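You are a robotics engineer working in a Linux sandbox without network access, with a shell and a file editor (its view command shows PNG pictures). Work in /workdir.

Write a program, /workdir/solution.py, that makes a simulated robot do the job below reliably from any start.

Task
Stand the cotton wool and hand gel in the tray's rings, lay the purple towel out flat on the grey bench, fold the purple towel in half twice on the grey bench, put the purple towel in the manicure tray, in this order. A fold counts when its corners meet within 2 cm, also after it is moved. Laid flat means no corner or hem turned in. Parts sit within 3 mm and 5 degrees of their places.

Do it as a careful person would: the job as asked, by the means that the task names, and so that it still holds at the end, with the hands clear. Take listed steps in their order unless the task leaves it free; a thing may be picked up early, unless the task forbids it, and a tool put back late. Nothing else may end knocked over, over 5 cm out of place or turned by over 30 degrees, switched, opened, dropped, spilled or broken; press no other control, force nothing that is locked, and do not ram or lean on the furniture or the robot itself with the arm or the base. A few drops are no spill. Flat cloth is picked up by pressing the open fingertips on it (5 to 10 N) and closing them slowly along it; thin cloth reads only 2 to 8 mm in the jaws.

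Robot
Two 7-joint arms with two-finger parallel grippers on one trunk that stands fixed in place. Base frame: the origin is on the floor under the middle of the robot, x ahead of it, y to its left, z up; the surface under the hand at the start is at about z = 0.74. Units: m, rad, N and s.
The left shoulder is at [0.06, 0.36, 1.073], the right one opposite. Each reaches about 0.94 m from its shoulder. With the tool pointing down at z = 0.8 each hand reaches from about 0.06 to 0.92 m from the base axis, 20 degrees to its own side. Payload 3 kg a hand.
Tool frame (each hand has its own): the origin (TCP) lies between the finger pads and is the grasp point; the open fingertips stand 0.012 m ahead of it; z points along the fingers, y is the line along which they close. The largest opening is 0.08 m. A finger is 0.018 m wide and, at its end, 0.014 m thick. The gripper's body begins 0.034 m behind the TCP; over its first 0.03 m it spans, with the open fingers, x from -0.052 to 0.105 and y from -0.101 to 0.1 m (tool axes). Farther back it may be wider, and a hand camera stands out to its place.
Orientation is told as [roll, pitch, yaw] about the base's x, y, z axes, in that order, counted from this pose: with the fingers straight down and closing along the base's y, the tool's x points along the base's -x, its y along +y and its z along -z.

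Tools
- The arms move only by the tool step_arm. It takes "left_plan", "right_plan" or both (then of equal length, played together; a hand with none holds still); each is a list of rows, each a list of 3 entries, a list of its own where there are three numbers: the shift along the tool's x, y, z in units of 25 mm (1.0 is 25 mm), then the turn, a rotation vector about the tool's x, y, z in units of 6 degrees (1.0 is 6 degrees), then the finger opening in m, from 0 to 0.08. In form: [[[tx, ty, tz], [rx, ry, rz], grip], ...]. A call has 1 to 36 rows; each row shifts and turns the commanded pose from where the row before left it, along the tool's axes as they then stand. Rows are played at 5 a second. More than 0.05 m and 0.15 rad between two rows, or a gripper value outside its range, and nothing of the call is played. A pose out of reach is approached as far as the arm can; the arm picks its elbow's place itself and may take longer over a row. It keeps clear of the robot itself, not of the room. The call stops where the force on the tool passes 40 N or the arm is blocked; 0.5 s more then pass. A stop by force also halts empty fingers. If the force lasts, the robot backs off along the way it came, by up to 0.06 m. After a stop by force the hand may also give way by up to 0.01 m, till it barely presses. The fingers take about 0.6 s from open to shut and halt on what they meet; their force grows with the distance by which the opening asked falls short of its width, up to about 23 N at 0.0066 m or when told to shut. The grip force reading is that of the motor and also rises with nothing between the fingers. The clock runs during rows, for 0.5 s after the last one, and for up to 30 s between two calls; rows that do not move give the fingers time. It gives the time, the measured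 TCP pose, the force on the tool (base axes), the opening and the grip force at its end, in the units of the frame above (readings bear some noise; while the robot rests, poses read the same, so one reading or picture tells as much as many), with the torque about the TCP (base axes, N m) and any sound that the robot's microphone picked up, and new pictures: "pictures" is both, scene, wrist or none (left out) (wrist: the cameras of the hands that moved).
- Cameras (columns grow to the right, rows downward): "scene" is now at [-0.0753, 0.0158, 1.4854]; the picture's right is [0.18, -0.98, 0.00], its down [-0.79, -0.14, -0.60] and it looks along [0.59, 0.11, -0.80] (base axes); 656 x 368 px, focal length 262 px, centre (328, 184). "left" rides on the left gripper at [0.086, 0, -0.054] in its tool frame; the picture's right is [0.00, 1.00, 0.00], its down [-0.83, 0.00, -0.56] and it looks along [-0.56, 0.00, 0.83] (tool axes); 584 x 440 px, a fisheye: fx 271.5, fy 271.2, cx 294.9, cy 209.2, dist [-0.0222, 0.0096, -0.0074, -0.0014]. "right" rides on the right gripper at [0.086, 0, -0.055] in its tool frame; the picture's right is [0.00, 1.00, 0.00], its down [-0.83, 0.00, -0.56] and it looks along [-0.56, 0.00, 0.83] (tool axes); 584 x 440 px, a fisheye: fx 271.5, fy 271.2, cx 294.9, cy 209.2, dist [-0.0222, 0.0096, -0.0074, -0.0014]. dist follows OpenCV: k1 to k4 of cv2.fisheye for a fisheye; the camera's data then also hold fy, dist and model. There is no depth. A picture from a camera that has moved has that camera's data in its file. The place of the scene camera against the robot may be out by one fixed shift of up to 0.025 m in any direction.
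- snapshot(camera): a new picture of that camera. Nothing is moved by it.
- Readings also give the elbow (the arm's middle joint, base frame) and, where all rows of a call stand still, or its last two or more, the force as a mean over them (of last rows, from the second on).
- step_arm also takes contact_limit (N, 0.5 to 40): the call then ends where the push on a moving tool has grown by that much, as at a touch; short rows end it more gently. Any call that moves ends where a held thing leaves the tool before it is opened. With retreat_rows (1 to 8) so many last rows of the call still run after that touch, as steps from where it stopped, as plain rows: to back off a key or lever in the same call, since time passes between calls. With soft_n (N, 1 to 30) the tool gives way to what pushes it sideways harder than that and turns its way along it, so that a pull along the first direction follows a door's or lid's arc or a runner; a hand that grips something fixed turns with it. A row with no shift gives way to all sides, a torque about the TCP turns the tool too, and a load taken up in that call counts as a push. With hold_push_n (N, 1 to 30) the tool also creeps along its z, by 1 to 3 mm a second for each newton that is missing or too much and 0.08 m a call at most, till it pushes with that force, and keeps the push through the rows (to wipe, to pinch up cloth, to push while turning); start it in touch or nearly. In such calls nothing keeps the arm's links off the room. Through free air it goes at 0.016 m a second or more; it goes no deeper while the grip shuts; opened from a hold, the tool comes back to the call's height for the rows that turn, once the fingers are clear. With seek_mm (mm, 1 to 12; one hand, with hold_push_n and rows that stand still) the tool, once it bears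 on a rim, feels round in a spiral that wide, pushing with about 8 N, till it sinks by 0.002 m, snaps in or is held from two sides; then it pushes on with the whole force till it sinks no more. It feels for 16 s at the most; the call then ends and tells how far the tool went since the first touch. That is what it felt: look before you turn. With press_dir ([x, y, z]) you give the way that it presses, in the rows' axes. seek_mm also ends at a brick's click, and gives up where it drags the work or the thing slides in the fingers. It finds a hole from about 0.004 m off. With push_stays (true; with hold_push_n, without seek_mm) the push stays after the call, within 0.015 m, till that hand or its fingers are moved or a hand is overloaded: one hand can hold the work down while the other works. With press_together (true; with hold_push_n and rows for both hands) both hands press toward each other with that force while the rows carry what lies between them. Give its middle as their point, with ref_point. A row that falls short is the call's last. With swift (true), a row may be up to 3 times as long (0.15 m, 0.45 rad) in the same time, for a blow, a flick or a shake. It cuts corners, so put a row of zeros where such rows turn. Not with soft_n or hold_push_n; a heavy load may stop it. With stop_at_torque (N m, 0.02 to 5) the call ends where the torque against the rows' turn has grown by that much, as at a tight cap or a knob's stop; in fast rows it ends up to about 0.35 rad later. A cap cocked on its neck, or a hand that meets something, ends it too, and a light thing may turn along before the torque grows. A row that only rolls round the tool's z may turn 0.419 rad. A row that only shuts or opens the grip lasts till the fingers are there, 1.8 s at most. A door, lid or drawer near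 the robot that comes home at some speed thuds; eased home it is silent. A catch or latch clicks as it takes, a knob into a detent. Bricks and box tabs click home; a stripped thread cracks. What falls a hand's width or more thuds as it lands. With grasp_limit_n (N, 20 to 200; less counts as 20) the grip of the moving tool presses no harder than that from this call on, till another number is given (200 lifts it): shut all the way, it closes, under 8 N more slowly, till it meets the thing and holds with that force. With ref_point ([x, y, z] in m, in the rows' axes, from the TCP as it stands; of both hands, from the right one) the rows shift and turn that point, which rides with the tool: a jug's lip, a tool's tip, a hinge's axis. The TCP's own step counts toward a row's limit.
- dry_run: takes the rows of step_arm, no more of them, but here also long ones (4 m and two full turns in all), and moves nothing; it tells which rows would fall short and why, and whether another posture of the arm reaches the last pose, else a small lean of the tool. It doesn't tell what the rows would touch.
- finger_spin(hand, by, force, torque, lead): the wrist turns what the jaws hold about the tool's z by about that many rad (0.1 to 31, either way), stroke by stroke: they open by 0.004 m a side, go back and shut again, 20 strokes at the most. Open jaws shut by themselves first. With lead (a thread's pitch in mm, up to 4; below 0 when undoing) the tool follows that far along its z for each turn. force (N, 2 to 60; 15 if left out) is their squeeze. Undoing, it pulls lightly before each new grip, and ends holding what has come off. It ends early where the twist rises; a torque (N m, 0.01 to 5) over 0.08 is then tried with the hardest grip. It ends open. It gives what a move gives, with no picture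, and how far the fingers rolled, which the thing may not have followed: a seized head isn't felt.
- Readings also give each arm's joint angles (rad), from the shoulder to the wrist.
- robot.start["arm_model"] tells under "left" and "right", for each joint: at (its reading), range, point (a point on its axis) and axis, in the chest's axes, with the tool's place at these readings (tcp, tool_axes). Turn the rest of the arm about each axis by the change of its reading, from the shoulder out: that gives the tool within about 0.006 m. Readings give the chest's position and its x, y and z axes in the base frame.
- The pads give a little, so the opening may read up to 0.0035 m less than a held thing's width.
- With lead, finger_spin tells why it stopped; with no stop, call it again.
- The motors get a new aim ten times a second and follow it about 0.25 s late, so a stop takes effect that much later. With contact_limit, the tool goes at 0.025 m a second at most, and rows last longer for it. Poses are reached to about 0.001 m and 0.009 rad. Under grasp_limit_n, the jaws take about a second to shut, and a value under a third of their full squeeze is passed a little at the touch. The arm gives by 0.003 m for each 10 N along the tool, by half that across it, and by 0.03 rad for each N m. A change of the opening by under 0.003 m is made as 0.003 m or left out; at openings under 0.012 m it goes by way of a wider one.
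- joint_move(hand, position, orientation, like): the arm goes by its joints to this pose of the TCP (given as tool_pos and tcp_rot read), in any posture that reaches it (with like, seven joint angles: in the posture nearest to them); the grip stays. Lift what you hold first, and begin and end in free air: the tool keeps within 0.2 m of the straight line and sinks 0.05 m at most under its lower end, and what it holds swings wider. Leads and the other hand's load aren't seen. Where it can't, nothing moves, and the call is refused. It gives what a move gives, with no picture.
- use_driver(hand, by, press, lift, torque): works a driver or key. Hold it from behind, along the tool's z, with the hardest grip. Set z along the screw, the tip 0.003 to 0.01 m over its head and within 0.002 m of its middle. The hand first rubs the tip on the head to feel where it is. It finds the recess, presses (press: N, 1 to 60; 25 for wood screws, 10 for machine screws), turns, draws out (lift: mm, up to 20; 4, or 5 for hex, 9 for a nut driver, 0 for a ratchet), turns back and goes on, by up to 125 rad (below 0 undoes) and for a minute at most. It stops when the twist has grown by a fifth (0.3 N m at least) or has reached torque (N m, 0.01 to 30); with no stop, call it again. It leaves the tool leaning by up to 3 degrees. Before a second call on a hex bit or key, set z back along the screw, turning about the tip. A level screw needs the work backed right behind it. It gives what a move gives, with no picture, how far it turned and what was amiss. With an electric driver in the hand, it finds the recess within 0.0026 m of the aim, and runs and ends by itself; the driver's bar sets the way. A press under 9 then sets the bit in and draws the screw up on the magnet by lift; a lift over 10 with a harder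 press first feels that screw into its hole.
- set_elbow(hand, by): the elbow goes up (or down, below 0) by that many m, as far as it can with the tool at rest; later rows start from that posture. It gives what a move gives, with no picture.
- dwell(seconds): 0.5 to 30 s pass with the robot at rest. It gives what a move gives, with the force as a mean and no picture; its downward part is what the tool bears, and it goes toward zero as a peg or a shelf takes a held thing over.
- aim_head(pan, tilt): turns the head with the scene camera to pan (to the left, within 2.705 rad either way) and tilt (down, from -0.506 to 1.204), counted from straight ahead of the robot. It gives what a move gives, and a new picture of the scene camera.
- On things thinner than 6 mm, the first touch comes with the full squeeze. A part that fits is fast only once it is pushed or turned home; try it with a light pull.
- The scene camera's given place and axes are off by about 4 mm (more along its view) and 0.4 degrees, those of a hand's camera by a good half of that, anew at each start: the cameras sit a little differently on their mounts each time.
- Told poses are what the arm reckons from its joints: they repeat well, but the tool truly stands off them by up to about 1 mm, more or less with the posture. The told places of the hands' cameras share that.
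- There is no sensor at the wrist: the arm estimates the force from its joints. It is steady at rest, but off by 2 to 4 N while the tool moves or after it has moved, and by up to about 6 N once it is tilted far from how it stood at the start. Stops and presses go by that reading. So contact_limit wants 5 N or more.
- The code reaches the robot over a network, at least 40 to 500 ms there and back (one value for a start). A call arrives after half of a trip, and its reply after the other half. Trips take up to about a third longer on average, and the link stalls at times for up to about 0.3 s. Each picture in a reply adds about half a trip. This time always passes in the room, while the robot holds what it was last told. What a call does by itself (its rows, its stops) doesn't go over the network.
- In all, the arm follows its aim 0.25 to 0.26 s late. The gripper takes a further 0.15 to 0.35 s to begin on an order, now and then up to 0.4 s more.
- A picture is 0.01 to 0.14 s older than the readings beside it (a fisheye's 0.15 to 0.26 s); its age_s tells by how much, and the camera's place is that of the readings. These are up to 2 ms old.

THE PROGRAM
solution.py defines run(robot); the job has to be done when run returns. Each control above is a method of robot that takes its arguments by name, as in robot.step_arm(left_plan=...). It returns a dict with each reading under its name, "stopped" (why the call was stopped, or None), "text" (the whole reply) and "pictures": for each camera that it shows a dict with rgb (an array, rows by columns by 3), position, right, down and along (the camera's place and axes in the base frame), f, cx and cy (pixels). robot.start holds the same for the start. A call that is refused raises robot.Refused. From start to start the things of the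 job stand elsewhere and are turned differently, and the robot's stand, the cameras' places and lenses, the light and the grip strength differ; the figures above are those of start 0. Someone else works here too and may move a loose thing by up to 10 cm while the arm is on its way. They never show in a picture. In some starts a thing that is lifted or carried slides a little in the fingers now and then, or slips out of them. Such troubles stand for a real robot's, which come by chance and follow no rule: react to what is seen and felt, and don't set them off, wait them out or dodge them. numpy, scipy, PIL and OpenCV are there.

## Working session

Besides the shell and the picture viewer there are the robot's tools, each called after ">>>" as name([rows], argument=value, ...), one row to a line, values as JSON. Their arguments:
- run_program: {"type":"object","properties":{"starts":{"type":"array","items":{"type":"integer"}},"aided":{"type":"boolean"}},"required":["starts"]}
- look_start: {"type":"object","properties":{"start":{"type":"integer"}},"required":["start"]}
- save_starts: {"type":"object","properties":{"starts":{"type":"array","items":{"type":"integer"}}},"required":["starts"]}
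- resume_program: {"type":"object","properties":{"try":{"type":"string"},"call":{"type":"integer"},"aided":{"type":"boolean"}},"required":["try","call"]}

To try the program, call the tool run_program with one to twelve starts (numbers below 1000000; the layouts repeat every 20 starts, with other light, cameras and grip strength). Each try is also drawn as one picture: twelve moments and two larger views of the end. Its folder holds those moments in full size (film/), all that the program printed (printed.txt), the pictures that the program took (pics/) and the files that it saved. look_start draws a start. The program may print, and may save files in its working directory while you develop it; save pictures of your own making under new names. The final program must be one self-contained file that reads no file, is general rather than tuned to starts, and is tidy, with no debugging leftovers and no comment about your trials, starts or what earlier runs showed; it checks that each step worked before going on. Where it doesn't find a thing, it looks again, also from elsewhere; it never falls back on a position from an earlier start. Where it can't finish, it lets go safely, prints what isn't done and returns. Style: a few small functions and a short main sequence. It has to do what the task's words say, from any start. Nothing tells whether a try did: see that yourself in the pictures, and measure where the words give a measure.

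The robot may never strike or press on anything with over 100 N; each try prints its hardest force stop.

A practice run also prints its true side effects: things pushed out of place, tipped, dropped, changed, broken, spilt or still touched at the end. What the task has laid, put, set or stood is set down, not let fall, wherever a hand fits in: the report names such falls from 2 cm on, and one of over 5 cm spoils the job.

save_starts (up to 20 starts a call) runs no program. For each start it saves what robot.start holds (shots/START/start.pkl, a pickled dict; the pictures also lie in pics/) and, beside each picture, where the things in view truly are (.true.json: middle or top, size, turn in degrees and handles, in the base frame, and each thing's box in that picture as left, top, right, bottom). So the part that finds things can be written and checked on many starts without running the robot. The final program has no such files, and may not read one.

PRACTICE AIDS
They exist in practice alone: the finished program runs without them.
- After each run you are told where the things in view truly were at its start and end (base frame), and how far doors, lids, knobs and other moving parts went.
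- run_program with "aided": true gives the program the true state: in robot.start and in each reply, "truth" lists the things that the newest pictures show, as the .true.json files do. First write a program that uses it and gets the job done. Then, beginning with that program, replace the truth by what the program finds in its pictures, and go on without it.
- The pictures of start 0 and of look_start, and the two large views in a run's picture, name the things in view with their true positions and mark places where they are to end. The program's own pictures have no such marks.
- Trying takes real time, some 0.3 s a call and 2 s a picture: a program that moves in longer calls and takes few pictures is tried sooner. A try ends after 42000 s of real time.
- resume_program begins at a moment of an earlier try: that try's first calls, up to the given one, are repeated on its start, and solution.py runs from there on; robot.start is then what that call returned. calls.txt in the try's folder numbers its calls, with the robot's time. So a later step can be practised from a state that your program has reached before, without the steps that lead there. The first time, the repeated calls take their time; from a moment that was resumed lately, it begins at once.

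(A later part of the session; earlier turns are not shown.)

View /workdir/dev/m1.png

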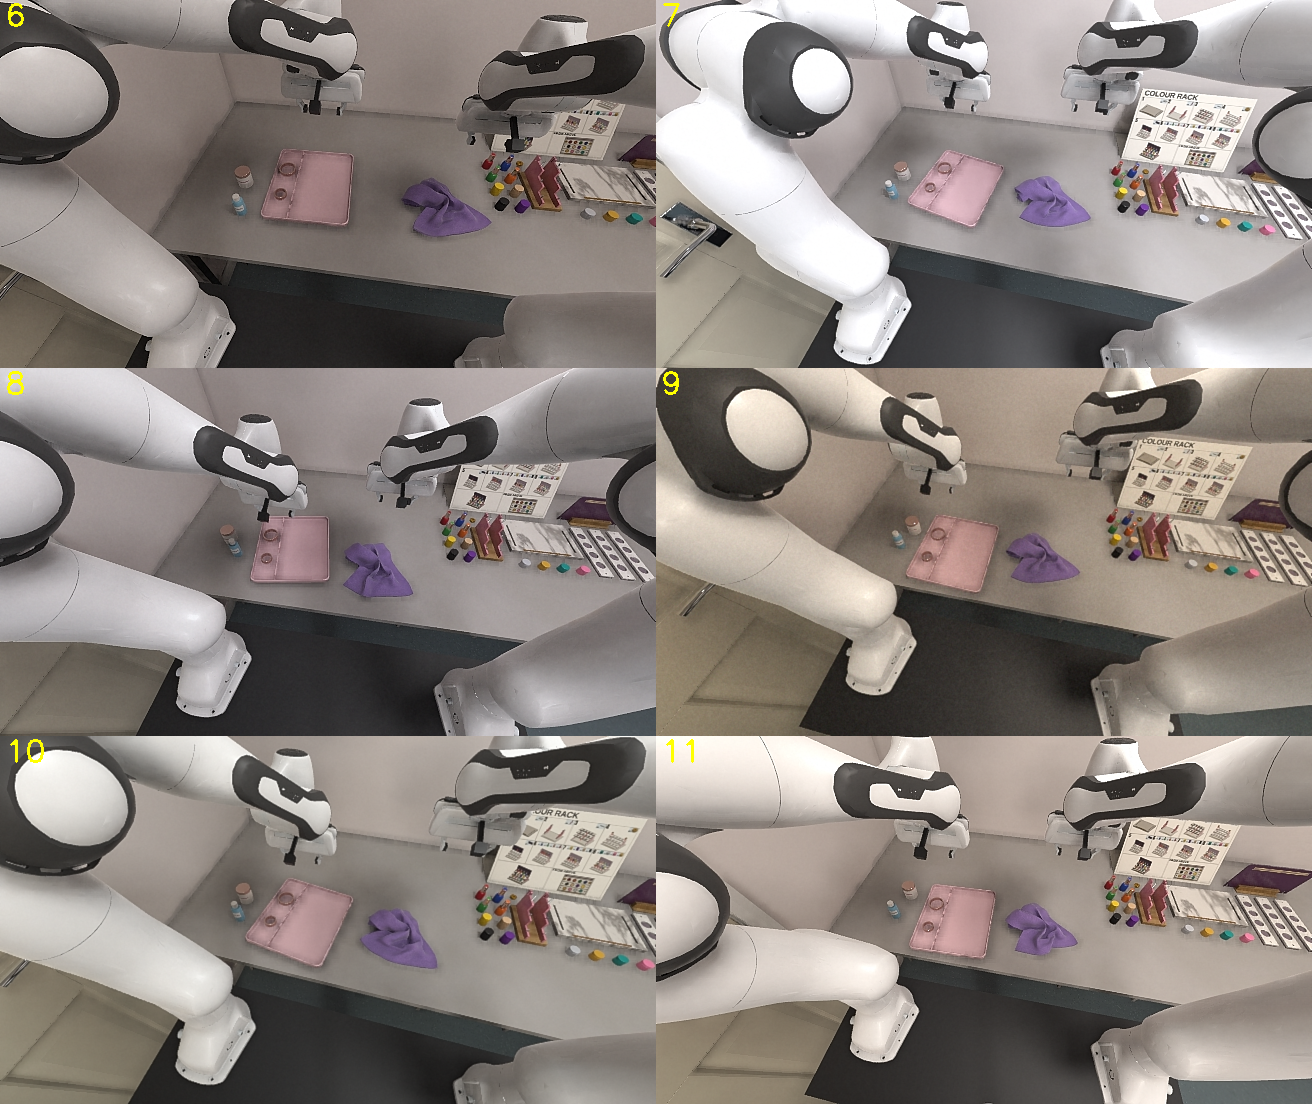

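View /workdir/dev/m2.png

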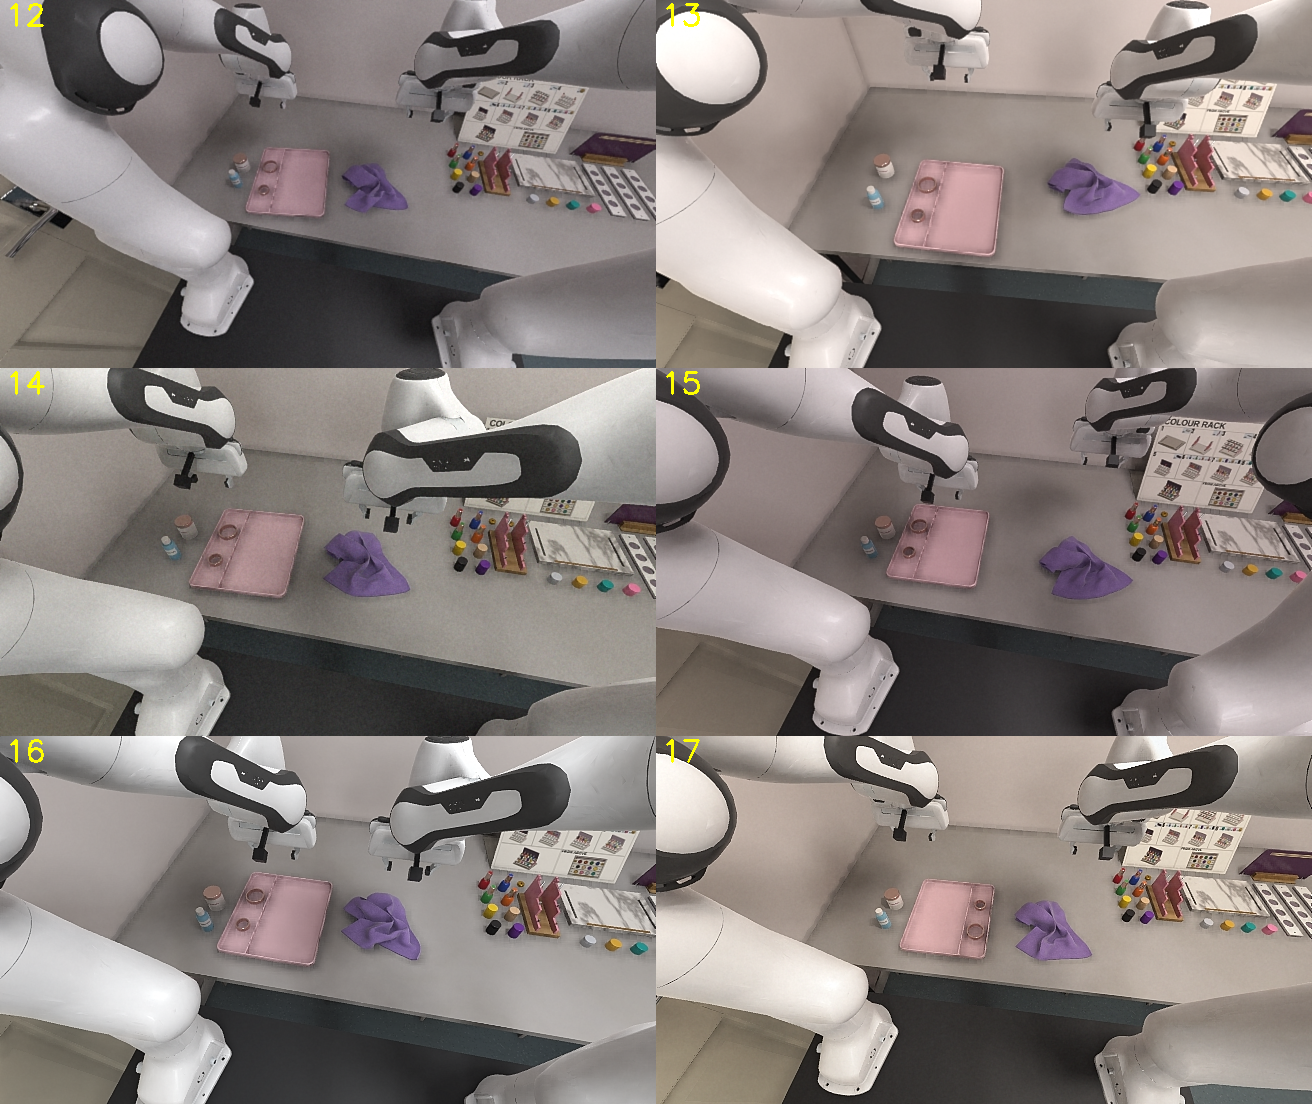

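```bash
cd /workdir; python3 -c "
import json
for s in range(20):
    T={}
    for c in ('scene','left','right'):
        for t in json.load(open(f'shots/{s}/pics/000_{c}.true.json'))['things']:
            T[t['name']+('_top' if 'top' in t else '')]=t
    print('---',s)
    for n,t in T.items():
        print('  ',n,{k:v for k,v in t.items() if k not in('name','box','tilt','corners')})
"
```

```text
--- 0
   manicure tray {'centre': [0.489, 0.246, 0.75], 'size': [0.29, 0.33, 0.02], 'yaw': -5.0, 'foot_top_z': [0.74, 0.76]}
   cotton wool jar {'centre': [0.528, 0.494, 0.774], 'size': [0.052, 0.052, 0.068], 'yaw': -118.0, 'foot_top_z': [0.74, 0.808]}
   hand gel bottle {'centre': [0.43, 0.487, 0.784], 'size': [0.034, 0.034, 0.088], 'yaw': -101.0, 'foot_top_z': [0.74, 0.828]}
   purple towel {'centre': [0.497, -0.038, 0.761], 'top_z': 0.802, 'own_corners': [[0.565, -0.018, 0.743], [0.523, 0.059, 0.743], [0.428, 0.068, 0.744], [0.375, -0.159, 0.754]], 'lies_open': 0.31}
   grey bench_top {'top': [0.647, -0.31, 0.74], 'size': [2.06, 0.782], 'yaw': 90.0}
   manicure tray_top {'top': [0.532, 0.242, 0.744], 'size': [0.192, 0.32], 'yaw': 175.0}
   green lacquer bottle {'centre': [0.676, -0.39, 0.774], 'size': [0.03, 0.03, 0.068], 'yaw': -90.0, 'foot_top_z': [0.74, 0.808]}
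   yellow powder jar {'centre': [0.611, -0.39, 0.761], 'size': [0.03, 0.03, 0.042], 'yaw': -90.0, 'foot_top_z': [0.74, 0.782]}
   red lacquer bottle {'centre': [0.741, -0.39, 0.774], 'size': [0.03, 0.03, 0.068], 'yaw': -90.0, 'foot_top_z': [0.74, 0.808]}
   black powder jar {'centre': [0.546, -0.39, 0.761], 'size': [0.03, 0.03, 0.042], 'yaw': -90.0, 'foot_top_z': [0.74, 0.782]}
--- 1
   manicure tray {'centre': [0.558, 0.272, 0.75], 'size': [0.29, 0.33, 0.02], 'yaw': -90.0, 'foot_top_z': [0.74, 0.76]}
   cotton wool jar {'centre': [0.533, 0.51, 0.774], 'size': [0.052, 0.052, 0.068], 'yaw': -100.0, 'foot_top_z': [0.74, 0.808]}
   hand gel bottle {'centre': [0.43, 0.478, 0.784], 'size': [0.034, 0.034, 0.088], 'yaw': -105.0, 'foot_top_z': [0.74, 0.828]}
   purple towel {'centre': [0.51, -0.133, 0.76], 'top_z': 0.802, 'own_corners': [[0.564, -0.098, 0.743], [0.498, -0.03, 0.743], [0.402, -0.053, 0.745], [0.455, -0.313, 0.753]], 'lies_open': 0.35}
   grey bench_top {'top': [0.647, -0.31, 0.74], 'size': [2.06, 0.782], 'yaw': 90.0}
   manicure tray_top {'top': [0.559, 0.228, 0.744], 'size': [0.192, 0.32], 'yaw': 90.0}
   yellow powder jar {'centre': [0.611, -0.39, 0.761], 'size': [0.03, 0.03, 0.042], 'yaw': -90.0, 'foot_top_z': [0.74, 0.782]}
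   green lacquer bottle {'centre': [0.676, -0.39, 0.774], 'size': [0.03, 0.03, 0.068], 'yaw': -90.0, 'foot_top_z': [0.74, 0.808]}
   black powder jar {'centre': [0.546, -0.39, 0.761], 'size': [0.03, 0.03, 0.042], 'yaw': -90.0, 'foot_top_z': [0.74, 0.782]}
   red lacquer bottle {'centre': [0.741, -0.39, 0.774], 'size': [0.03, 0.03, 0.068], 'yaw': -90.0, 'foot_top_z': [0.74, 0.808]}
   beige powder jar {'centre': [0.611, -0.455, 0.761], 'size': [0.03, 0.03, 0.042], 'yaw': -90.0, 'foot_top_z': [0.74, 0.782]}
   orange lacquer bottle {'centre': [0.676, -0.455, 0.774], 'size': [0.03, 0.03, 0.068], 'yaw': -90.0, 'foot_top_z': [0.74, 0.808]}
   purple powder jar {'centre': [0.546, -0.455, 0.761], 'size': [0.03, 0.03, 0.042], 'yaw': -90.0, 'foot_top_z': [0.74, 0.782]}
   blue lacquer bottle {'centre': [0.741, -0.455, 0.774], 'size': [0.03, 0.03, 0.068], 'yaw': -90.0, 'foot_top_z': [0.74, 0.808]}
   stepped side {'centre': [0.639, -0.519, 0.801], 'size': [0.006, 0.16, 0.111], 'yaw': -90.0, 'foot_top_z': [0.746, 0.857]}
   slotted block {'centre': [0.639, -0.545, 0.748], 'size': [0.09, 0.165, 0.016], 'yaw': -90.0, 'foot_top_z': [0.74, 0.756]}
--- 2
   manicure tray {'centre': [0.559, 0.149, 0.75], 'size': [0.29, 0.33, 0.02], 'yaw': -6.0, 'foot_top_z': [0.74, 0.76]}
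   cotton wool jar {'centre': [0.524, 0.377, 0.774], 'size': [0.052, 0.052, 0.068], 'yaw': -89.0, 'foot_top_z': [0.74, 0.808]}
   hand gel bottle {'centre': [0.403, 0.398, 0.784], 'size': [0.034, 0.034, 0.088], 'yaw': -96.0, 'foot_top_z': [0.74, 0.828]}
   purple towel {'centre': [0.475, -0.217, 0.762], 'top_z': 0.815, 'own_corners': [[0.537, -0.193, 0.743], [0.488, -0.112, 0.743], [0.378, -0.127, 0.752], [0.401, -0.388, 0.753]], 'lies_open': 0.33}
   grey bench_top {'top': [0.647, -0.41, 0.74], 'size': [2.06, 0.782], 'yaw': 90.0}
   manicure tray_top {'top': [0.602, 0.144, 0.744], 'size': [0.192, 0.32], 'yaw': 174.0}
   black powder jar {'centre': [0.546, -0.49, 0.761], 'size': [0.03, 0.03, 0.042], 'yaw': -90.0, 'foot_top_z': [0.74, 0.782]}
   yellow powder jar {'centre': [0.611, -0.49, 0.761], 'size': [0.03, 0.03, 0.042], 'yaw': -90.0, 'foot_top_z': [0.74, 0.782]}
   green lacquer bottle {'centre': [0.676, -0.49, 0.774], 'size': [0.03, 0.03, 0.068], 'yaw': -90.0, 'foot_top_z': [0.74, 0.808]}
   purple powder jar {'centre': [0.546, -0.555, 0.761], 'size': [0.03, 0.03, 0.042], 'yaw': -90.0, 'foot_top_z': [0.74, 0.782]}
   beige powder jar {'centre': [0.611, -0.555, 0.761], 'size': [0.03, 0.03, 0.042], 'yaw': -90.0, 'foot_top_z': [0.74, 0.782]}
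   red lacquer bottle {'centre': [0.741, -0.49, 0.774], 'size': [0.03, 0.03, 0.068], 'yaw': -90.0, 'foot_top_z': [0.74, 0.808]}
   orange lacquer bottle {'centre': [0.676, -0.555, 0.774], 'size': [0.03, 0.03, 0.068], 'yaw': -90.0, 'foot_top_z': [0.74, 0.808]}
   stepped side {'centre': [0.639, -0.619, 0.801], 'size': [0.006, 0.16, 0.111], 'yaw': -90.0, 'foot_top_z': [0.746, 0.857]}
   blue lacquer bottle {'centre': [0.741, -0.555, 0.774], 'size': [0.03, 0.03, 0.068], 'yaw': -90.0, 'foot_top_z': [0.74, 0.808]}
--- 3
   manicure tray {'centre': [0.504, 0.308, 0.75], 'size': [0.29, 0.33, 0.02], 'yaw': -96.0, 'foot_top_z': [0.74, 0.76]}
   cotton wool jar {'centre': [0.5, 0.556, 0.774], 'size': [0.052, 0.052, 0.068], 'yaw': -74.0, 'foot_top_z': [0.74, 0.808]}
   hand gel bottle {'centre': [0.411, 0.505, 0.784], 'size': [0.034, 0.034, 0.088], 'yaw': -104.0, 'foot_top_z': [0.74, 0.828]}
   purple towel {'centre': [0.499, -0.025, 0.761], 'top_z': 0.811, 'own_corners': [[0.56, 0.004, 0.743], [0.517, 0.081, 0.743], [0.413, 0.075, 0.745], [0.415, -0.188, 0.753]], 'lies_open': 0.33}
   grey bench_top {'top': [0.647, -0.26, 0.74], 'size': [2.06, 0.782], 'yaw': 90.0}
   manicure tray_top {'top': [0.5, 0.265, 0.744], 'size': [0.192, 0.32], 'yaw': 84.0}
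   green lacquer bottle {'centre': [0.676, -0.34, 0.774], 'size': [0.03, 0.03, 0.068], 'yaw': -90.0, 'foot_top_z': [0.74, 0.808]}
   yellow powder jar {'centre': [0.611, -0.34, 0.761], 'size': [0.03, 0.03, 0.042], 'yaw': -90.0, 'foot_top_z': [0.74, 0.782]}
   red lacquer bottle {'centre': [0.741, -0.34, 0.774], 'size': [0.03, 0.03, 0.068], 'yaw': -90.0, 'foot_top_z': [0.74, 0.808]}
   black powder jar {'centre': [0.546, -0.34, 0.761], 'size': [0.03, 0.03, 0.042], 'yaw': -90.0, 'foot_top_z': [0.74, 0.782]}
   orange lacquer bottle {'centre': [0.676, -0.405, 0.774], 'size': [0.03, 0.03, 0.068], 'yaw': -90.0, 'foot_top_z': [0.74, 0.808]}
   beige powder jar {'centre': [0.611, -0.405, 0.761], 'size': [0.03, 0.03, 0.042], 'yaw': -90.0, 'foot_top_z': [0.74, 0.782]}
   blue lacquer bottle {'centre': [0.741, -0.405, 0.774], 'size': [0.03, 0.03, 0.068], 'yaw': -90.0, 'foot_top_z': [0.74, 0.808]}
   purple powder jar {'centre': [0.546, -0.405, 0.761], 'size': [0.03, 0.03, 0.042], 'yaw': -90.0, 'foot_top_z': [0.74, 0.782]}
   stepped side {'centre': [0.639, -0.469, 0.801], 'size': [0.006, 0.16, 0.111], 'yaw': -90.0, 'foot_top_z': [0.746, 0.857]}
   rack nut {'centre': [0.771, -0.47, 0.746], 'size': [0.023, 0.023, 0.013], 'yaw': -90.0, 'foot_top_z': [0.74, 0.753]}
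--- 4
   manicure tray {'centre': [0.477, 0.251, 0.75], 'size': [0.29, 0.33, 0.02], 'yaw': -93.0, 'foot_top_z': [0.74, 0.76]}
   cotton wool jar {'centre': [0.539, 0.506, 0.774], 'size': [0.052, 0.052, 0.068], 'yaw': -76.0, 'foot_top_z': [0.74, 0.808]}
   hand gel bottle {'centre': [0.425, 0.469, 0.784], 'size': [0.034, 0.034, 0.088], 'yaw': -102.0, 'foot_top_z': [0.74, 0.828]}
   purple towel {'centre': [0.506, -0.052, 0.761], 'top_z': 0.803, 'own_corners': [[0.56, -0.017, 0.743], [0.492, 0.046, 0.743], [0.395, 0.027, 0.748], [0.457, -0.232, 0.75]], 'lies_open': 0.33}
   grey bench_top {'top': [0.647, -0.31, 0.74], 'size': [2.06, 0.782], 'yaw': 90.0}
   manicure tray_top {'top': [0.475, 0.208, 0.744], 'size': [0.192, 0.32], 'yaw': 87.0}
   green lacquer bottle {'centre': [0.676, -0.39, 0.774], 'size': [0.03, 0.03, 0.068], 'yaw': -90.0, 'foot_top_z': [0.74, 0.808]}
   yellow powder jar {'centre': [0.611, -0.39, 0.761], 'size': [0.03, 0.03, 0.042], 'yaw': -90.0, 'foot_top_z': [0.74, 0.782]}
   red lacquer bottle {'centre': [0.741, -0.39, 0.774], 'size': [0.03, 0.03, 0.068], 'yaw': -90.0, 'foot_top_z': [0.74, 0.808]}
   black powder jar {'centre': [0.546, -0.39, 0.761], 'size': [0.03, 0.03, 0.042], 'yaw': -90.0, 'foot_top_z': [0.74, 0.782]}
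   orange lacquer bottle {'centre': [0.676, -0.455, 0.774], 'size': [0.03, 0.03, 0.068], 'yaw': -90.0, 'foot_top_z': [0.74, 0.808]}
   beige powder jar {'centre': [0.611, -0.455, 0.761], 'size': [0.03, 0.03, 0.042], 'yaw': -90.0, 'foot_top_z': [0.74, 0.782]}
   blue lacquer bottle {'centre': [0.741, -0.455, 0.774], 'size': [0.03, 0.03, 0.068], 'yaw': -90.0, 'foot_top_z': [0.74, 0.808]}
--- 5
   manicure tray {'centre': [0.454, 0.253, 0.75], 'size': [0.29, 0.33, 0.02], 'yaw': -174.0, 'foot_top_z': [0.74, 0.76]}
   cotton wool jar {'centre': [0.509, 0.51, 0.774], 'size': [0.052, 0.052, 0.068], 'yaw': -90.0, 'foot_top_z': [0.74, 0.808]}
   hand gel bottle {'centre': [0.419, 0.483, 0.784], 'size': [0.034, 0.034, 0.088], 'yaw': -100.0, 'foot_top_z': [0.74, 0.828]}
   purple towel {'centre': [0.456, -0.128, 0.76], 'top_z': 0.809, 'own_corners': [[0.514, -0.091, 0.743], [0.459, -0.02, 0.743], [0.356, -0.043, 0.744], [0.396, -0.303, 0.752]], 'lies_open': 0.34}
   grey bench_top {'top': [0.647, -0.31, 0.74], 'size': [2.06, 0.782], 'yaw': 90.0}
   manicure tray_top {'top': [0.41, 0.248, 0.744], 'size': [0.192, 0.32], 'yaw': 6.0}
   black powder jar {'centre': [0.546, -0.39, 0.761], 'size': [0.03, 0.03, 0.042], 'yaw': -90.0, 'foot_top_z': [0.74, 0.782]}
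   yellow powder jar {'centre': [0.611, -0.39, 0.761], 'size': [0.03, 0.03, 0.042], 'yaw': -90.0, 'foot_top_z': [0.74, 0.782]}
   green lacquer bottle {'centre': [0.676, -0.39, 0.774], 'size': [0.03, 0.03, 0.068], 'yaw': -90.0, 'foot_top_z': [0.74, 0.808]}
   purple powder jar {'centre': [0.546, -0.455, 0.761], 'size': [0.03, 0.03, 0.042], 'yaw': -90.0, 'foot_top_z': [0.74, 0.782]}
   beige powder jar {'centre': [0.611, -0.455, 0.761], 'size': [0.03, 0.03, 0.042], 'yaw': -90.0, 'foot_top_z': [0.74, 0.782]}
   red lacquer bottle {'centre': [0.741, -0.39, 0.774], 'size': [0.03, 0.03, 0.068], 'yaw': -90.0, 'foot_top_z': [0.74, 0.808]}
   orange lacquer bottle {'centre': [0.676, -0.455, 0.774], 'size': [0.03, 0.03, 0.068], 'yaw': -90.0, 'foot_top_z': [0.74, 0.808]}
   blue lacquer bottle {'centre': [0.741, -0.455, 0.774], 'size': [0.03, 0.03, 0.068], 'yaw': -90.0, 'foot_top_z': [0.74, 0.808]}
   stepped side {'centre': [0.639, -0.519, 0.801], 'size': [0.006, 0.16, 0.111], 'yaw': -90.0, 'foot_top_z': [0.746, 0.857]}
   slotted block {'centre': [0.639, -0.545, 0.748], 'size': [0.09, 0.165, 0.016], 'yaw': -90.0, 'foot_top_z': [0.74, 0.756]}
--- 6
   manicure tray {'centre': [0.557, 0.162, 0.75], 'size': [0.29, 0.33, 0.02], 'yaw': -89.0, 'foot_top_z': [0.74, 0.76]}
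   cotton wool jar {'centre': [0.534, 0.402, 0.774], 'size': [0.052, 0.052, 0.068], 'yaw': -88.0, 'foot_top_z': [0.74, 0.808]}
   hand gel bottle {'centre': [0.409, 0.374, 0.784], 'size': [0.034, 0.034, 0.088], 'yaw': -86.0, 'foot_top_z': [0.74, 0.828]}
   purple towel {'centre': [0.527, -0.268, 0.761], 'top_z': 0.808, 'own_corners': [[0.584, -0.23, 0.743], [0.516, -0.168, 0.743], [0.412, -0.191, 0.761], [0.474, -0.444, 0.753]], 'lies_open': 0.33}
   grey bench_top {'top': [0.647, -0.41, 0.74], 'size': [2.06, 0.782], 'yaw': 90.0}
   manicure tray_top {'top': [0.557, 0.119, 0.744], 'size': [0.192, 0.32], 'yaw': 91.0}
   black powder jar {'centre': [0.546, -0.49, 0.761], 'size': [0.03, 0.03, 0.042], 'yaw': -90.0, 'foot_top_z': [0.74, 0.782]}
   yellow powder jar {'centre': [0.611, -0.49, 0.761], 'size': [0.03, 0.03, 0.042], 'yaw': -90.0, 'foot_top_z': [0.74, 0.782]}
   green lacquer bottle {'centre': [0.676, -0.49, 0.774], 'size': [0.03, 0.03, 0.068], 'yaw': -90.0, 'foot_top_z': [0.74, 0.808]}
   purple powder jar {'centre': [0.546, -0.555, 0.761], 'size': [0.03, 0.03, 0.042], 'yaw': -90.0, 'foot_top_z': [0.74, 0.782]}
   beige powder jar {'centre': [0.611, -0.555, 0.761], 'size': [0.03, 0.03, 0.042], 'yaw': -90.0, 'foot_top_z': [0.74, 0.782]}
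   red lacquer bottle {'centre': [0.741, -0.49, 0.774], 'size': [0.03, 0.03, 0.068], 'yaw': -90.0, 'foot_top_z': [0.74, 0.808]}
   orange lacquer bottle {'centre': [0.676, -0.555, 0.774], 'size': [0.03, 0.03, 0.068], 'yaw': -90.0, 'foot_top_z': [0.74, 0.808]}
   stepped side {'centre': [0.639, -0.619, 0.801], 'size': [0.006, 0.16, 0.111], 'yaw': -90.0, 'foot_top_z': [0.746, 0.857]}
   blue lacquer bottle {'centre': [0.741, -0.555, 0.774], 'size': [0.03, 0.03, 0.068], 'yaw': -90.0, 'foot_top_z': [0.74, 0.808]}
--- 7
   manicure tray {'centre': [0.534, 0.255, 0.75], 'size': [0.29, 0.33, 0.02], 'yaw': -101.0, 'foot_top_z': [0.74, 0.76]}
   cotton wool jar {'centre': [0.536, 0.497, 0.774], 'size': [0.052, 0.052, 0.068], 'yaw': -88.0, 'foot_top_z': [0.74, 0.808]}
   hand gel bottle {'centre': [0.429, 0.493, 0.784], 'size': [0.034, 0.034, 0.088], 'yaw': -103.0, 'foot_top_z': [0.74, 0.828]}
   purple towel {'centre': [0.536, -0.093, 0.761], 'top_z': 0.811, 'own_corners': [[0.589, -0.059, 0.743], [0.521, 0.012, 0.743], [0.431, -0.01, 0.744], [0.477, -0.269, 0.753]], 'lies_open': 0.36}
   grey bench_top {'top': [0.647, -0.31, 0.74], 'size': [2.06, 0.782], 'yaw': 90.0}
   manicure tray_top {'top': [0.526, 0.212, 0.744], 'size': [0.192, 0.32], 'yaw': 79.0}
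   green lacquer bottle {'centre': [0.676, -0.39, 0.774], 'size': [0.03, 0.03, 0.068], 'yaw': -90.0, 'foot_top_z': [0.74, 0.808]}
   yellow powder jar {'centre': [0.611, -0.39, 0.761], 'size': [0.03, 0.03, 0.042], 'yaw': -90.0, 'foot_top_z': [0.74, 0.782]}
   black powder jar {'centre': [0.546, -0.39, 0.761], 'size': [0.03, 0.03, 0.042], 'yaw': -90.0, 'foot_top_z': [0.74, 0.782]}
   red lacquer bottle {'centre': [0.741, -0.39, 0.774], 'size': [0.03, 0.03, 0.068], 'yaw': -90.0, 'foot_top_z': [0.74, 0.808]}
   orange lacquer bottle {'centre': [0.676, -0.455, 0.774], 'size': [0.03, 0.03, 0.068], 'yaw': -90.0, 'foot_top_z': [0.74, 0.808]}
   beige powder jar {'centre': [0.611, -0.455, 0.761], 'size': [0.03, 0.03, 0.042], 'yaw': -90.0, 'foot_top_z': [0.74, 0.782]}
--- 8
   manicure tray {'centre': [0.497, 0.242, 0.75], 'size': [0.29, 0.33, 0.02], 'yaw': -81.0, 'foot_top_z': [0.74, 0.76]}
   cotton wool jar {'centre': [0.497, 0.507, 0.774], 'size': [0.052, 0.052, 0.068], 'yaw': -90.0, 'foot_top_z': [0.74, 0.808]}
   hand gel bottle {'centre': [0.431, 0.455, 0.784], 'size': [0.034, 0.034, 0.088], 'yaw': -81.0, 'foot_top_z': [0.74, 0.828]}
   purple towel {'centre': [0.455, -0.073, 0.763], 'top_z': 0.823, 'own_corners': [[0.521, -0.054, 0.743], [0.478, 0.028, 0.743], [0.355, 0.023, 0.745], [0.354, -0.227, 0.753]], 'lies_open': 0.34}
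   grey bench_top {'top': [0.647, -0.31, 0.74], 'size': [2.06, 0.782], 'yaw': 90.0}
   manicure tray_top {'top': [0.504, 0.199, 0.744], 'size': [0.192, 0.32], 'yaw': 99.0}
< truncated lines 129-166 >
..._top_z': [0.74, 0.76]}
   cotton wool jar {'centre': [0.527, 0.471, 0.774], 'size': [0.052, 0.052, 0.068], 'yaw': -106.0, 'foot_top_z': [0.74, 0.808]}
   hand gel bottle {'centre': [0.409, 0.492, 0.784], 'size': [0.034, 0.034, 0.088], 'yaw': -85.0, 'foot_top_z': [0.74, 0.828]}
   purple towel {'centre': [0.459, -0.071, 0.764], 'top_z': 0.818, 'own_corners': [[0.51, -0.031, 0.743], [0.436, 0.026, 0.743], [0.338, -0.011, 0.744], [0.409, -0.241, 0.754]], 'lies_open': 0.32}
   grey bench_top {'top': [0.647, -0.31, 0.74], 'size': [2.06, 0.782], 'yaw': 90.0}
   manicure tray_top {'top': [0.439, 0.199, 0.744], 'size': [0.192, 0.32], 'yaw': 92.0}
   black powder jar {'centre': [0.546, -0.39, 0.761], 'size': [0.03, 0.03, 0.042], 'yaw': -90.0, 'foot_top_z': [0.74, 0.782]}
   yellow powder jar {'centre': [0.611, -0.39, 0.761], 'size': [0.03, 0.03, 0.042], 'yaw': -90.0, 'foot_top_z': [0.74, 0.782]}
   green lacquer bottle {'centre': [0.676, -0.39, 0.774], 'size': [0.03, 0.03, 0.068], 'yaw': -90.0, 'foot_top_z': [0.74, 0.808]}
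   purple powder jar {'centre': [0.546, -0.455, 0.761], 'size': [0.03, 0.03, 0.042], 'yaw': -90.0, 'foot_top_z': [0.74, 0.782]}
   red lacquer bottle {'centre': [0.741, -0.39, 0.774], 'size': [0.03, 0.03, 0.068], 'yaw': -90.0, 'foot_top_z': [0.74, 0.808]}
   beige powder jar {'centre': [0.611, -0.455, 0.761], 'size': [0.03, 0.03, 0.042], 'yaw': -90.0, 'foot_top_z': [0.74, 0.782]}
--- 12
   manicure tray {'centre': [0.466, 0.263, 0.75], 'size': [0.29, 0.33, 0.02], 'yaw': -83.0, 'foot_top_z': [0.74, 0.76]}
   cotton wool jar {'centre': [0.49, 0.48, 0.774], 'size': [0.052, 0.052, 0.068], 'yaw': -67.0, 'foot_top_z': [0.74, 0.808]}
   hand gel bottle {'centre': [0.403, 0.467, 0.784], 'size': [0.034, 0.034, 0.088], 'yaw': -74.0, 'foot_top_z': [0.74, 0.828]}
   purple towel {'centre': [0.503, -0.045, 0.762], 'top_z': 0.81, 'own_corners': [[0.567, -0.014, 0.743], [0.517, 0.06, 0.743], [0.391, 0.034, 0.75], [0.421, -0.201, 0.753]], 'lies_open': 0.31}
   grey bench_top {'top': [0.647, -0.31, 0.74], 'size': [2.06, 0.782], 'yaw': 90.0}
   manicure tray_top {'top': [0.471, 0.22, 0.744], 'size': [0.192, 0.32], 'yaw': 97.0}
   black powder jar {'centre': [0.546, -0.39, 0.761], 'size': [0.03, 0.03, 0.042], 'yaw': -90.0, 'foot_top_z': [0.74, 0.782]}
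   yellow powder jar {'centre': [0.611, -0.39, 0.761], 'size': [0.03, 0.03, 0.042], 'yaw': -90.0, 'foot_top_z': [0.74, 0.782]}
   green lacquer bottle {'centre': [0.676, -0.39, 0.774], 'size': [0.03, 0.03, 0.068], 'yaw': -90.0, 'foot_top_z': [0.74, 0.808]}
   purple powder jar {'centre': [0.546, -0.455, 0.761], 'size': [0.03, 0.03, 0.042], 'yaw': -90.0, 'foot_top_z': [0.74, 0.782]}
   red lacquer bottle {'centre': [0.741, -0.39, 0.774], 'size': [0.03, 0.03, 0.068], 'yaw': -90.0, 'foot_top_z': [0.74, 0.808]}
   beige powder jar {'centre': [0.611, -0.455, 0.761], 'size': [0.03, 0.03, 0.042], 'yaw': -90.0, 'foot_top_z': [0.74, 0.782]}
   orange lacquer bottle {'centre': [0.676, -0.455, 0.774], 'size': [0.03, 0.03, 0.068], 'yaw': -90.0, 'foot_top_z': [0.74, 0.808]}
--- 13
   manicure tray {'centre': [0.433, 0.148, 0.75], 'size': [0.29, 0.33, 0.02], 'yaw': -92.0, 'foot_top_z': [0.74, 0.76]}
   cotton wool jar {'centre': [0.544, 0.399, 0.774], 'size': [0.052, 0.052, 0.068], 'yaw': -103.0, 'foot_top_z': [0.74, 0.808]}
   hand gel bottle {'centre': [0.41, 0.385, 0.784], 'size': [0.034, 0.034, 0.088], 'yaw': -84.0, 'foot_top_z': [0.74, 0.828]}
   purple towel {'centre': [0.547, -0.261, 0.76], 'top_z': 0.808, 'own_corners': [[0.598, -0.215, 0.743], [0.527, -0.156, 0.743], [0.436, -0.192, 0.76], [0.517, -0.443, 0.753]], 'lies_open': 0.33}
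   grey bench_top {'top': [0.647, -0.41, 0.74], 'size': [2.06, 0.782], 'yaw': 90.0}
   manicure tray_top {'top': [0.432, 0.104, 0.744], 'size': [0.192, 0.32], 'yaw': 88.0}
   black powder jar {'centre': [0.546, -0.49, 0.761], 'size': [0.03, 0.03, 0.042], 'yaw': -90.0, 'foot_top_z': [0.74, 0.782]}
   yellow powder jar {'centre': [0.611, -0.49, 0.761], 'size': [0.03, 0.03, 0.042], 'yaw': -90.0, 'foot_top_z': [0.74, 0.782]}
   green lacquer bottle {'centre': [0.676, -0.49, 0.774], 'size': [0.03, 0.03, 0.068], 'yaw': -90.0, 'foot_top_z': [0.74, 0.808]}
   purple powder jar {'centre': [0.546, -0.555, 0.761], 'size': [0.03, 0.03, 0.042], 'yaw': -90.0, 'foot_top_z': [0.74, 0.782]}
   beige powder jar {'centre': [0.611, -0.555, 0.761], 'size': [0.03, 0.03, 0.042], 'yaw': -90.0, 'foot_top_z': [0.74, 0.782]}
   red lacquer bottle {'centre': [0.741, -0.49, 0.774], 'size': [0.03, 0.03, 0.068], 'yaw': -90.0, 'foot_top_z': [0.74, 0.808]}
   orange lacquer bottle {'centre': [0.676, -0.555, 0.774], 'size': [0.03, 0.03, 0.068], 'yaw': -90.0, 'foot_top_z': [0.74, 0.808]}
   stepped side {'centre': [0.639, -0.619, 0.801], 'size': [0.006, 0.16, 0.111], 'yaw': -90.0, 'foot_top_z': [0.746, 0.857]}
   blue lacquer bottle {'centre': [0.741, -0.555, 0.774], 'size': [0.03, 0.03, 0.068], 'yaw': -90.0, 'foot_top_z': [0.74, 0.808]}
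   slotted block {'centre': [0.639, -0.645, 0.748], 'size': [0.09, 0.165, 0.016], 'yaw': -90.0, 'foot_top_z': [0.74, 0.756]}
--- 14
   manicure tray {'centre': [0.492, 0.364, 0.75], 'size': [0.29, 0.33, 0.02], 'yaw': -87.0, 'foot_top_z': [0.74, 0.76]}
   cotton wool jar {'centre': [0.521, 0.597, 0.774], 'size': [0.052, 0.052, 0.068], 'yaw': -116.0, 'foot_top_z': [0.74, 0.808]}
   hand gel bottle {'centre': [0.422, 0.596, 0.784], 'size': [0.034, 0.034, 0.088], 'yaw': -74.0, 'foot_top_z': [0.74, 0.828]}
   purple towel {'centre': [0.518, 0.023, 0.762], 'top_z': 0.814, 'own_corners': [[0.58, 0.05, 0.743], [0.525, 0.125, 0.743], [0.426, 0.116, 0.744], [0.433, -0.142, 0.753]], 'lies_open': 0.35}
   grey bench_top {'top': [0.647, -0.21, 0.74], 'size': [2.06, 0.782], 'yaw': 90.0}
   manicure tray_top {'top': [0.494, 0.321, 0.744], 'size': [0.192, 0.32], 'yaw': 93.0}
   black powder jar {'centre': [0.546, -0.29, 0.761], 'size': [0.03, 0.03, 0.042], 'yaw': -90.0, 'foot_top_z': [0.74, 0.782]}
   yellow powder jar {'centre': [0.611, -0.29, 0.761], 'size': [0.03, 0.03, 0.042], 'yaw': -90.0, 'foot_top_z': [0.74, 0.782]}
--- 15
   manicure tray {'centre': [0.491, 0.269, 0.75], 'size': [0.29, 0.33, 0.02], 'yaw': -88.0, 'foot_top_z': [0.74, 0.76]}
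   cotton wool jar {'centre': [0.501, 0.473, 0.774], 'size': [0.052, 0.052, 0.068], 'yaw': -78.0, 'foot_top_z': [0.74, 0.808]}
   hand gel bottle {'centre': [0.404, 0.49, 0.784], 'size': [0.034, 0.034, 0.088], 'yaw': -73.0, 'foot_top_z': [0.74, 0.828]}
   purple towel {'centre': [0.476, -0.181, 0.761], 'top_z': 0.808, 'own_corners': [[0.525, -0.136, 0.743], [0.457, -0.076, 0.743], [0.359, -0.113, 0.745], [0.446, -0.361, 0.753]], 'lies_open': 0.34}
   grey bench_top {'top': [0.647, -0.31, 0.74], 'size': [2.06, 0.782], 'yaw': 90.0}
   manicure tray_top {'top': [0.492, 0.225, 0.744], 'size': [0.192, 0.32], 'yaw': 92.0}
   green lacquer bottle {'centre': [0.676, -0.39, 0.774], 'size': [0.03, 0.03, 0.068], 'yaw': -90.0, 'foot_top_z': [0.74, 0.808]}
   yellow powder jar {'centre': [0.611, -0.39, 0.761], 'size': [0.03, 0.03, 0.042], 'yaw': -90.0, 'foot_top_z': [0.74, 0.782]}
   red lacquer bottle {'centre': [0.741, -0.39, 0.774], 'size': [0.03, 0.03, 0.068], 'yaw': -90.0, 'foot_top_z': [0.74, 0.808]}
   black powder jar {'centre': [0.546, -0.39, 0.761], 'size': [0.03, 0.03, 0.042], 'yaw': -90.0, 'foot_top_z': [0.74, 0.782]}
   orange lacquer bottle {'centre': [0.676, -0.455, 0.774], 'size': [0.03, 0.03, 0.068], 'yaw': -90.0, 'foot_top_z': [0.74, 0.808]}
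   beige powder jar {'centre': [0.611, -0.455, 0.761], 'size': [0.03, 0.03, 0.042], 'yaw': -90.0, 'foot_top_z': [0.74, 0.782]}
   blue lacquer bottle {'centre': [0.741, -0.455, 0.774], 'size': [0.03, 0.03, 0.068], 'yaw': -90.0, 'foot_top_z': [0.74, 0.808]}
   purple powder jar {'centre': [0.546, -0.455, 0.761], 'size': [0.03, 0.03, 0.042], 'yaw': -90.0, 'foot_top_z': [0.74, 0.782]}
   stepped side {'centre': [0.639, -0.519, 0.801], 'size': [0.006, 0.16, 0.111], 'yaw': -90.0, 'foot_top_z': [0.746, 0.857]}
   rack nut {'centre': [0.771, -0.52, 0.746], 'size': [0.023, 0.023, 0.013], 'yaw': -90.0, 'foot_top_z': [0.74, 0.753]}
--- 16
   manicure tray {'centre': [0.485, 0.268, 0.75], 'size': [0.29, 0.33, 0.02], 'yaw': -90.0, 'foot_top_z': [0.74, 0.76]}
   cotton wool jar {'centre': [0.492, 0.481, 0.774], 'size': [0.052, 0.052, 0.068], 'yaw': -97.0, 'foot_top_z': [0.74, 0.808]}
   hand gel bottle {'centre': [0.402, 0.474, 0.784], 'size': [0.034, 0.034, 0.088], 'yaw': -60.0, 'foot_top_z': [0.74, 0.828]}
   purple towel {'centre': [0.519, -0.044, 0.761], 'top_z': 0.801, 'own_corners': [[0.586, -0.026, 0.743], [0.543, 0.051, 0.743], [0.462, 0.066, 0.744], [0.396, -0.163, 0.754]], 'lies_open': 0.31}
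   grey bench_top {'top': [0.647, -0.31, 0.74], 'size': [2.06, 0.782], 'yaw': 90.0}
   manicure tray_top {'top': [0.485, 0.224, 0.744], 'size': [0.192, 0.32], 'yaw': 90.0}
   black powder jar {'centre': [0.546, -0.39, 0.761], 'size': [0.03, 0.03, 0.042], 'yaw': -90.0, 'foot_top_z': [0.74, 0.782]}
   yellow powder jar {'centre': [0.611, -0.39, 0.761], 'size': [0.03, 0.03, 0.042], 'yaw': -90.0, 'foot_top_z': [0.74, 0.782]}
   green lacquer bottle {'centre': [0.676, -0.39, 0.774], 'size': [0.03, 0.03, 0.068], 'yaw': -90.0, 'foot_top_z': [0.74, 0.808]}
--- 17
   manicure tray {'centre': [0.476, 0.2, 0.75], 'size': [0.29, 0.33, 0.02], 'yaw': 90.0, 'foot_top_z': [0.74, 0.76]}
   cotton wool jar {'centre': [0.506, 0.421, 0.774], 'size': [0.052, 0.052, 0.068], 'yaw': -83.0, 'foot_top_z': [0.74, 0.808]}
   hand gel bottle {'centre': [0.409, 0.426, 0.784], 'size': [0.034, 0.034, 0.088], 'yaw': -74.0, 'foot_top_z': [0.74, 0.828]}
   purple towel {'centre': [0.472, -0.139, 0.763], 'top_z': 0.817, 'own_corners': [[0.535, -0.122, 0.743], [0.491, -0.036, 0.743], [0.377, -0.043, 0.744], [0.372, -0.295, 0.753]], 'lies_open': 0.34}
   grey bench_top {'top': [0.647, -0.36, 0.74], 'size': [2.06, 0.782], 'yaw': 90.0}
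   manicure tray_top {'top': [0.477, 0.243, 0.744], 'size': [0.192, 0.32], 'yaw': -90.0}
   black powder jar {'centre': [0.546, -0.44, 0.761], 'size': [0.03, 0.03, 0.042], 'yaw': -90.0, 'foot_top_z': [0.74, 0.782]}
   yellow powder jar {'centre': [0.611, -0.44, 0.761], 'size': [0.03, 0.03, 0.042], 'yaw': -90.0, 'foot_top_z': [0.74, 0.782]}
   green lacquer bottle {'centre': [0.676, -0.44, 0.774], 'size': [0.03, 0.03, 0.068], 'yaw': -90.0, 'foot_top_z': [0.74, 0.808]}
   purple powder jar {'centre': [0.546, -0.505, 0.761], 'size': [0.03, 0.03, 0.042], 'yaw': -90.0, 'foot_top_z': [0.74, 0.782]}
   beige powder jar {'centre': [0.611, -0.505, 0.761], 'size': [0.03, 0.03, 0.042], 'yaw': -90.0, 'foot_top_z': [0.74, 0.782]}
   red lacquer bottle {'centre': [0.741, -0.44, 0.774], 'size': [0.03, 0.03, 0.068], 'yaw': -90.0, 'foot_top_z': [0.74, 0.808]}
   orange lacquer bottle {'centre': [0.676, -0.505, 0.774], 'size': [0.03, 0.03, 0.068], 'yaw': -90.0, 'foot_top_z': [0.74, 0.808]}
--- 18
   manicure tray {'centre': [0.509, 0.267, 0.75], 'size': [0.29, 0.33, 0.02], 'yaw': -95.0, 'foot_top_z': [0.74, 0.76]}
   cotton wool jar {'centre': [0.51, 0.498, 0.774], 'size': [0.052, 0.052, 0.068], 'yaw': -68.0, 'foot_top_z': [0.74, 0.808]}
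   hand gel bottle {'centre': [0.417, 0.498, 0.784], 'size': [0.034, 0.034, 0.088], 'yaw': -95.0, 'foot_top_z': [0.74, 0.828]}
   purple towel {'centre': [0.515, -0.133, 0.761], 'top_z': 0.809, 'own_corners': [[0.563, -0.097, 0.743], [0.503, -0.029, 0.743], [0.405, -0.058, 0.745], [0.472, -0.313, 0.753]], 'lies_open': 0.34}
   grey bench_top {'top': [0.647, -0.31, 0.74], 'size': [2.06, 0.782], 'yaw': 90.0}
   manicure tray_top {'top': [0.505, 0.224, 0.744], 'size': [0.192, 0.32], 'yaw': 85.0}
   yellow powder jar {'centre': [0.611, -0.39, 0.761], 'size': [0.03, 0.03, 0.042], 'yaw': -90.0, 'foot_top_z': [0.74, 0.782]}
   black powder jar {'centre': [0.546, -0.39, 0.761], 'size': [0.03, 0.03, 0.042], 'yaw': -90.0, 'foot_top_z': [0.74, 0.782]}
   green lacquer bottle {'centre': [0.676, -0.39, 0.774], 'size': [0.03, 0.03, 0.068], 'yaw': -90.0, 'foot_top_z': [0.74, 0.808]}
   beige powder jar {'centre': [0.611, -0.455, 0.761], 'size': [0.03, 0.03, 0.042], 'yaw': -90.0, 'foot_top_z': [0.74, 0.782]}
   red lacquer bottle {'centre': [0.741, -0.39, 0.774], 'size': [0.03, 0.03, 0.068], 'yaw': -90.0, 'foot_top_z': [0.74, 0.808]}
   purple powder jar {'centre': [0.546, -0.455, 0.761], 'size': [0.03, 0.03, 0.042], 'yaw': -90.0, 'foot_top_z': [0.74, 0.782]}
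   orange lacquer bottle {'centre': [0.676, -0.455, 0.774], 'size': [0.03, 0.03, 0.068], 'yaw': -90.0, 'foot_top_z': [0.74, 0.808]}
   blue lacquer bottle {'centre': [0.741, -0.455, 0.774], 'size': [0.03, 0.03, 0.068], 'yaw': -90.0, 'foot_top_z': [0.74, 0.808]}
   stepped side {'centre': [0.639, -0.519, 0.801], 'size': [0.006, 0.16, 0.111], 'yaw': -90.0, 'foot_top_z': [0.746, 0.857]}
   slotted block {'centre': [0.639, -0.545, 0.748], 'size': [0.09, 0.165, 0.016], 'yaw': -90.0, 'foot_top_z': [0.74, 0.756]}
--- 19
   manicure tray {'centre': [0.481, 0.247, 0.75], 'size': [0.29, 0.33, 0.02], 'yaw': -81.0, 'foot_top_z': [0.74, 0.76]}
   cotton wool jar {'centre': [0.516, 0.472, 0.774], 'size': [0.052, 0.052, 0.068], 'yaw': -99.0, 'foot_top_z': [0.74, 0.808]}
   hand gel bottle {'centre': [0.404, 0.451, 0.784], 'size': [0.034, 0.034, 0.088], 'yaw': -84.0, 'foot_top_z': [0.74, 0.828]}
   purple towel {'centre': [0.507, -0.15, 0.762], 'top_z': 0.816, 'own_corners': [[0.567, -0.121, 0.743], [0.514, -0.049, 0.743], [0.406, -0.062, 0.745], [0.429, -0.32, 0.752]], 'lies_open': 0.35}
   grey bench_top {'top': [0.647, -0.31, 0.74], 'size': [2.06, 0.782], 'yaw': 90.0}
   manicure tray_top {'top': [0.487, 0.204, 0.744], 'size': [0.192, 0.32], 'yaw': 99.0}
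   yellow powder jar {'centre': [0.611, -0.39, 0.761], 'size': [0.03, 0.03, 0.042], 'yaw': -90.0, 'foot_top_z': [0.74, 0.782]}
   black powder jar {'centre': [0.546, -0.39, 0.761], 'size': [0.03, 0.03, 0.042], 'yaw': -90.0, 'foot_top_z': [0.74, 0.782]}
   green lacquer bottle {'centre': [0.676, -0.39, 0.774], 'size': [0.03, 0.03, 0.068], 'yaw': -90.0, 'foot_top_z': [0.74, 0.808]}
   red lacquer bottle {'centre': [0.741, -0.39, 0.774], 'size': [0.03, 0.03, 0.068], 'yaw': -90.0, 'foot_top_z': [0.74, 0.808]}
   beige powder jar {'centre': [0.611, -0.455, 0.761], 'size': [0.03, 0.03, 0.042], 'yaw': -90.0, 'foot_top_z': [0.74, 0.782]}
   purple powder jar {'centre': [0.546, -0.455, 0.761], 'size': [0.03, 0.03, 0.042], 'yaw': -90.0, 'foot_top_z': [0.74, 0.782]}
   orange lacquer bottle {'centre': [0.676, -0.455, 0.774], 'size': [0.03, 0.03, 0.068], 'yaw': -90.0, 'foot_top_z': [0.74, 0.808]}
   blue lacquer bottle {'centre': [0.741, -0.455, 0.774], 'size': [0.03, 0.03, 0.068], 'yaw': -90.0, 'foot_top_z': [0.74, 0.808]}
   stepped side {'centre': [0.639, -0.519, 0.801], 'size': [0.006, 0.16, 0.111], 'yaw': -90.0, 'foot_top_z': [0.746, 0.857]}
   slotted block {'centre': [0.639, -0.545, 0.748], 'size': [0.09, 0.165, 0.016], 'yaw': -90.0, 'foot_top_z': [0.74, 0.756]}
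```

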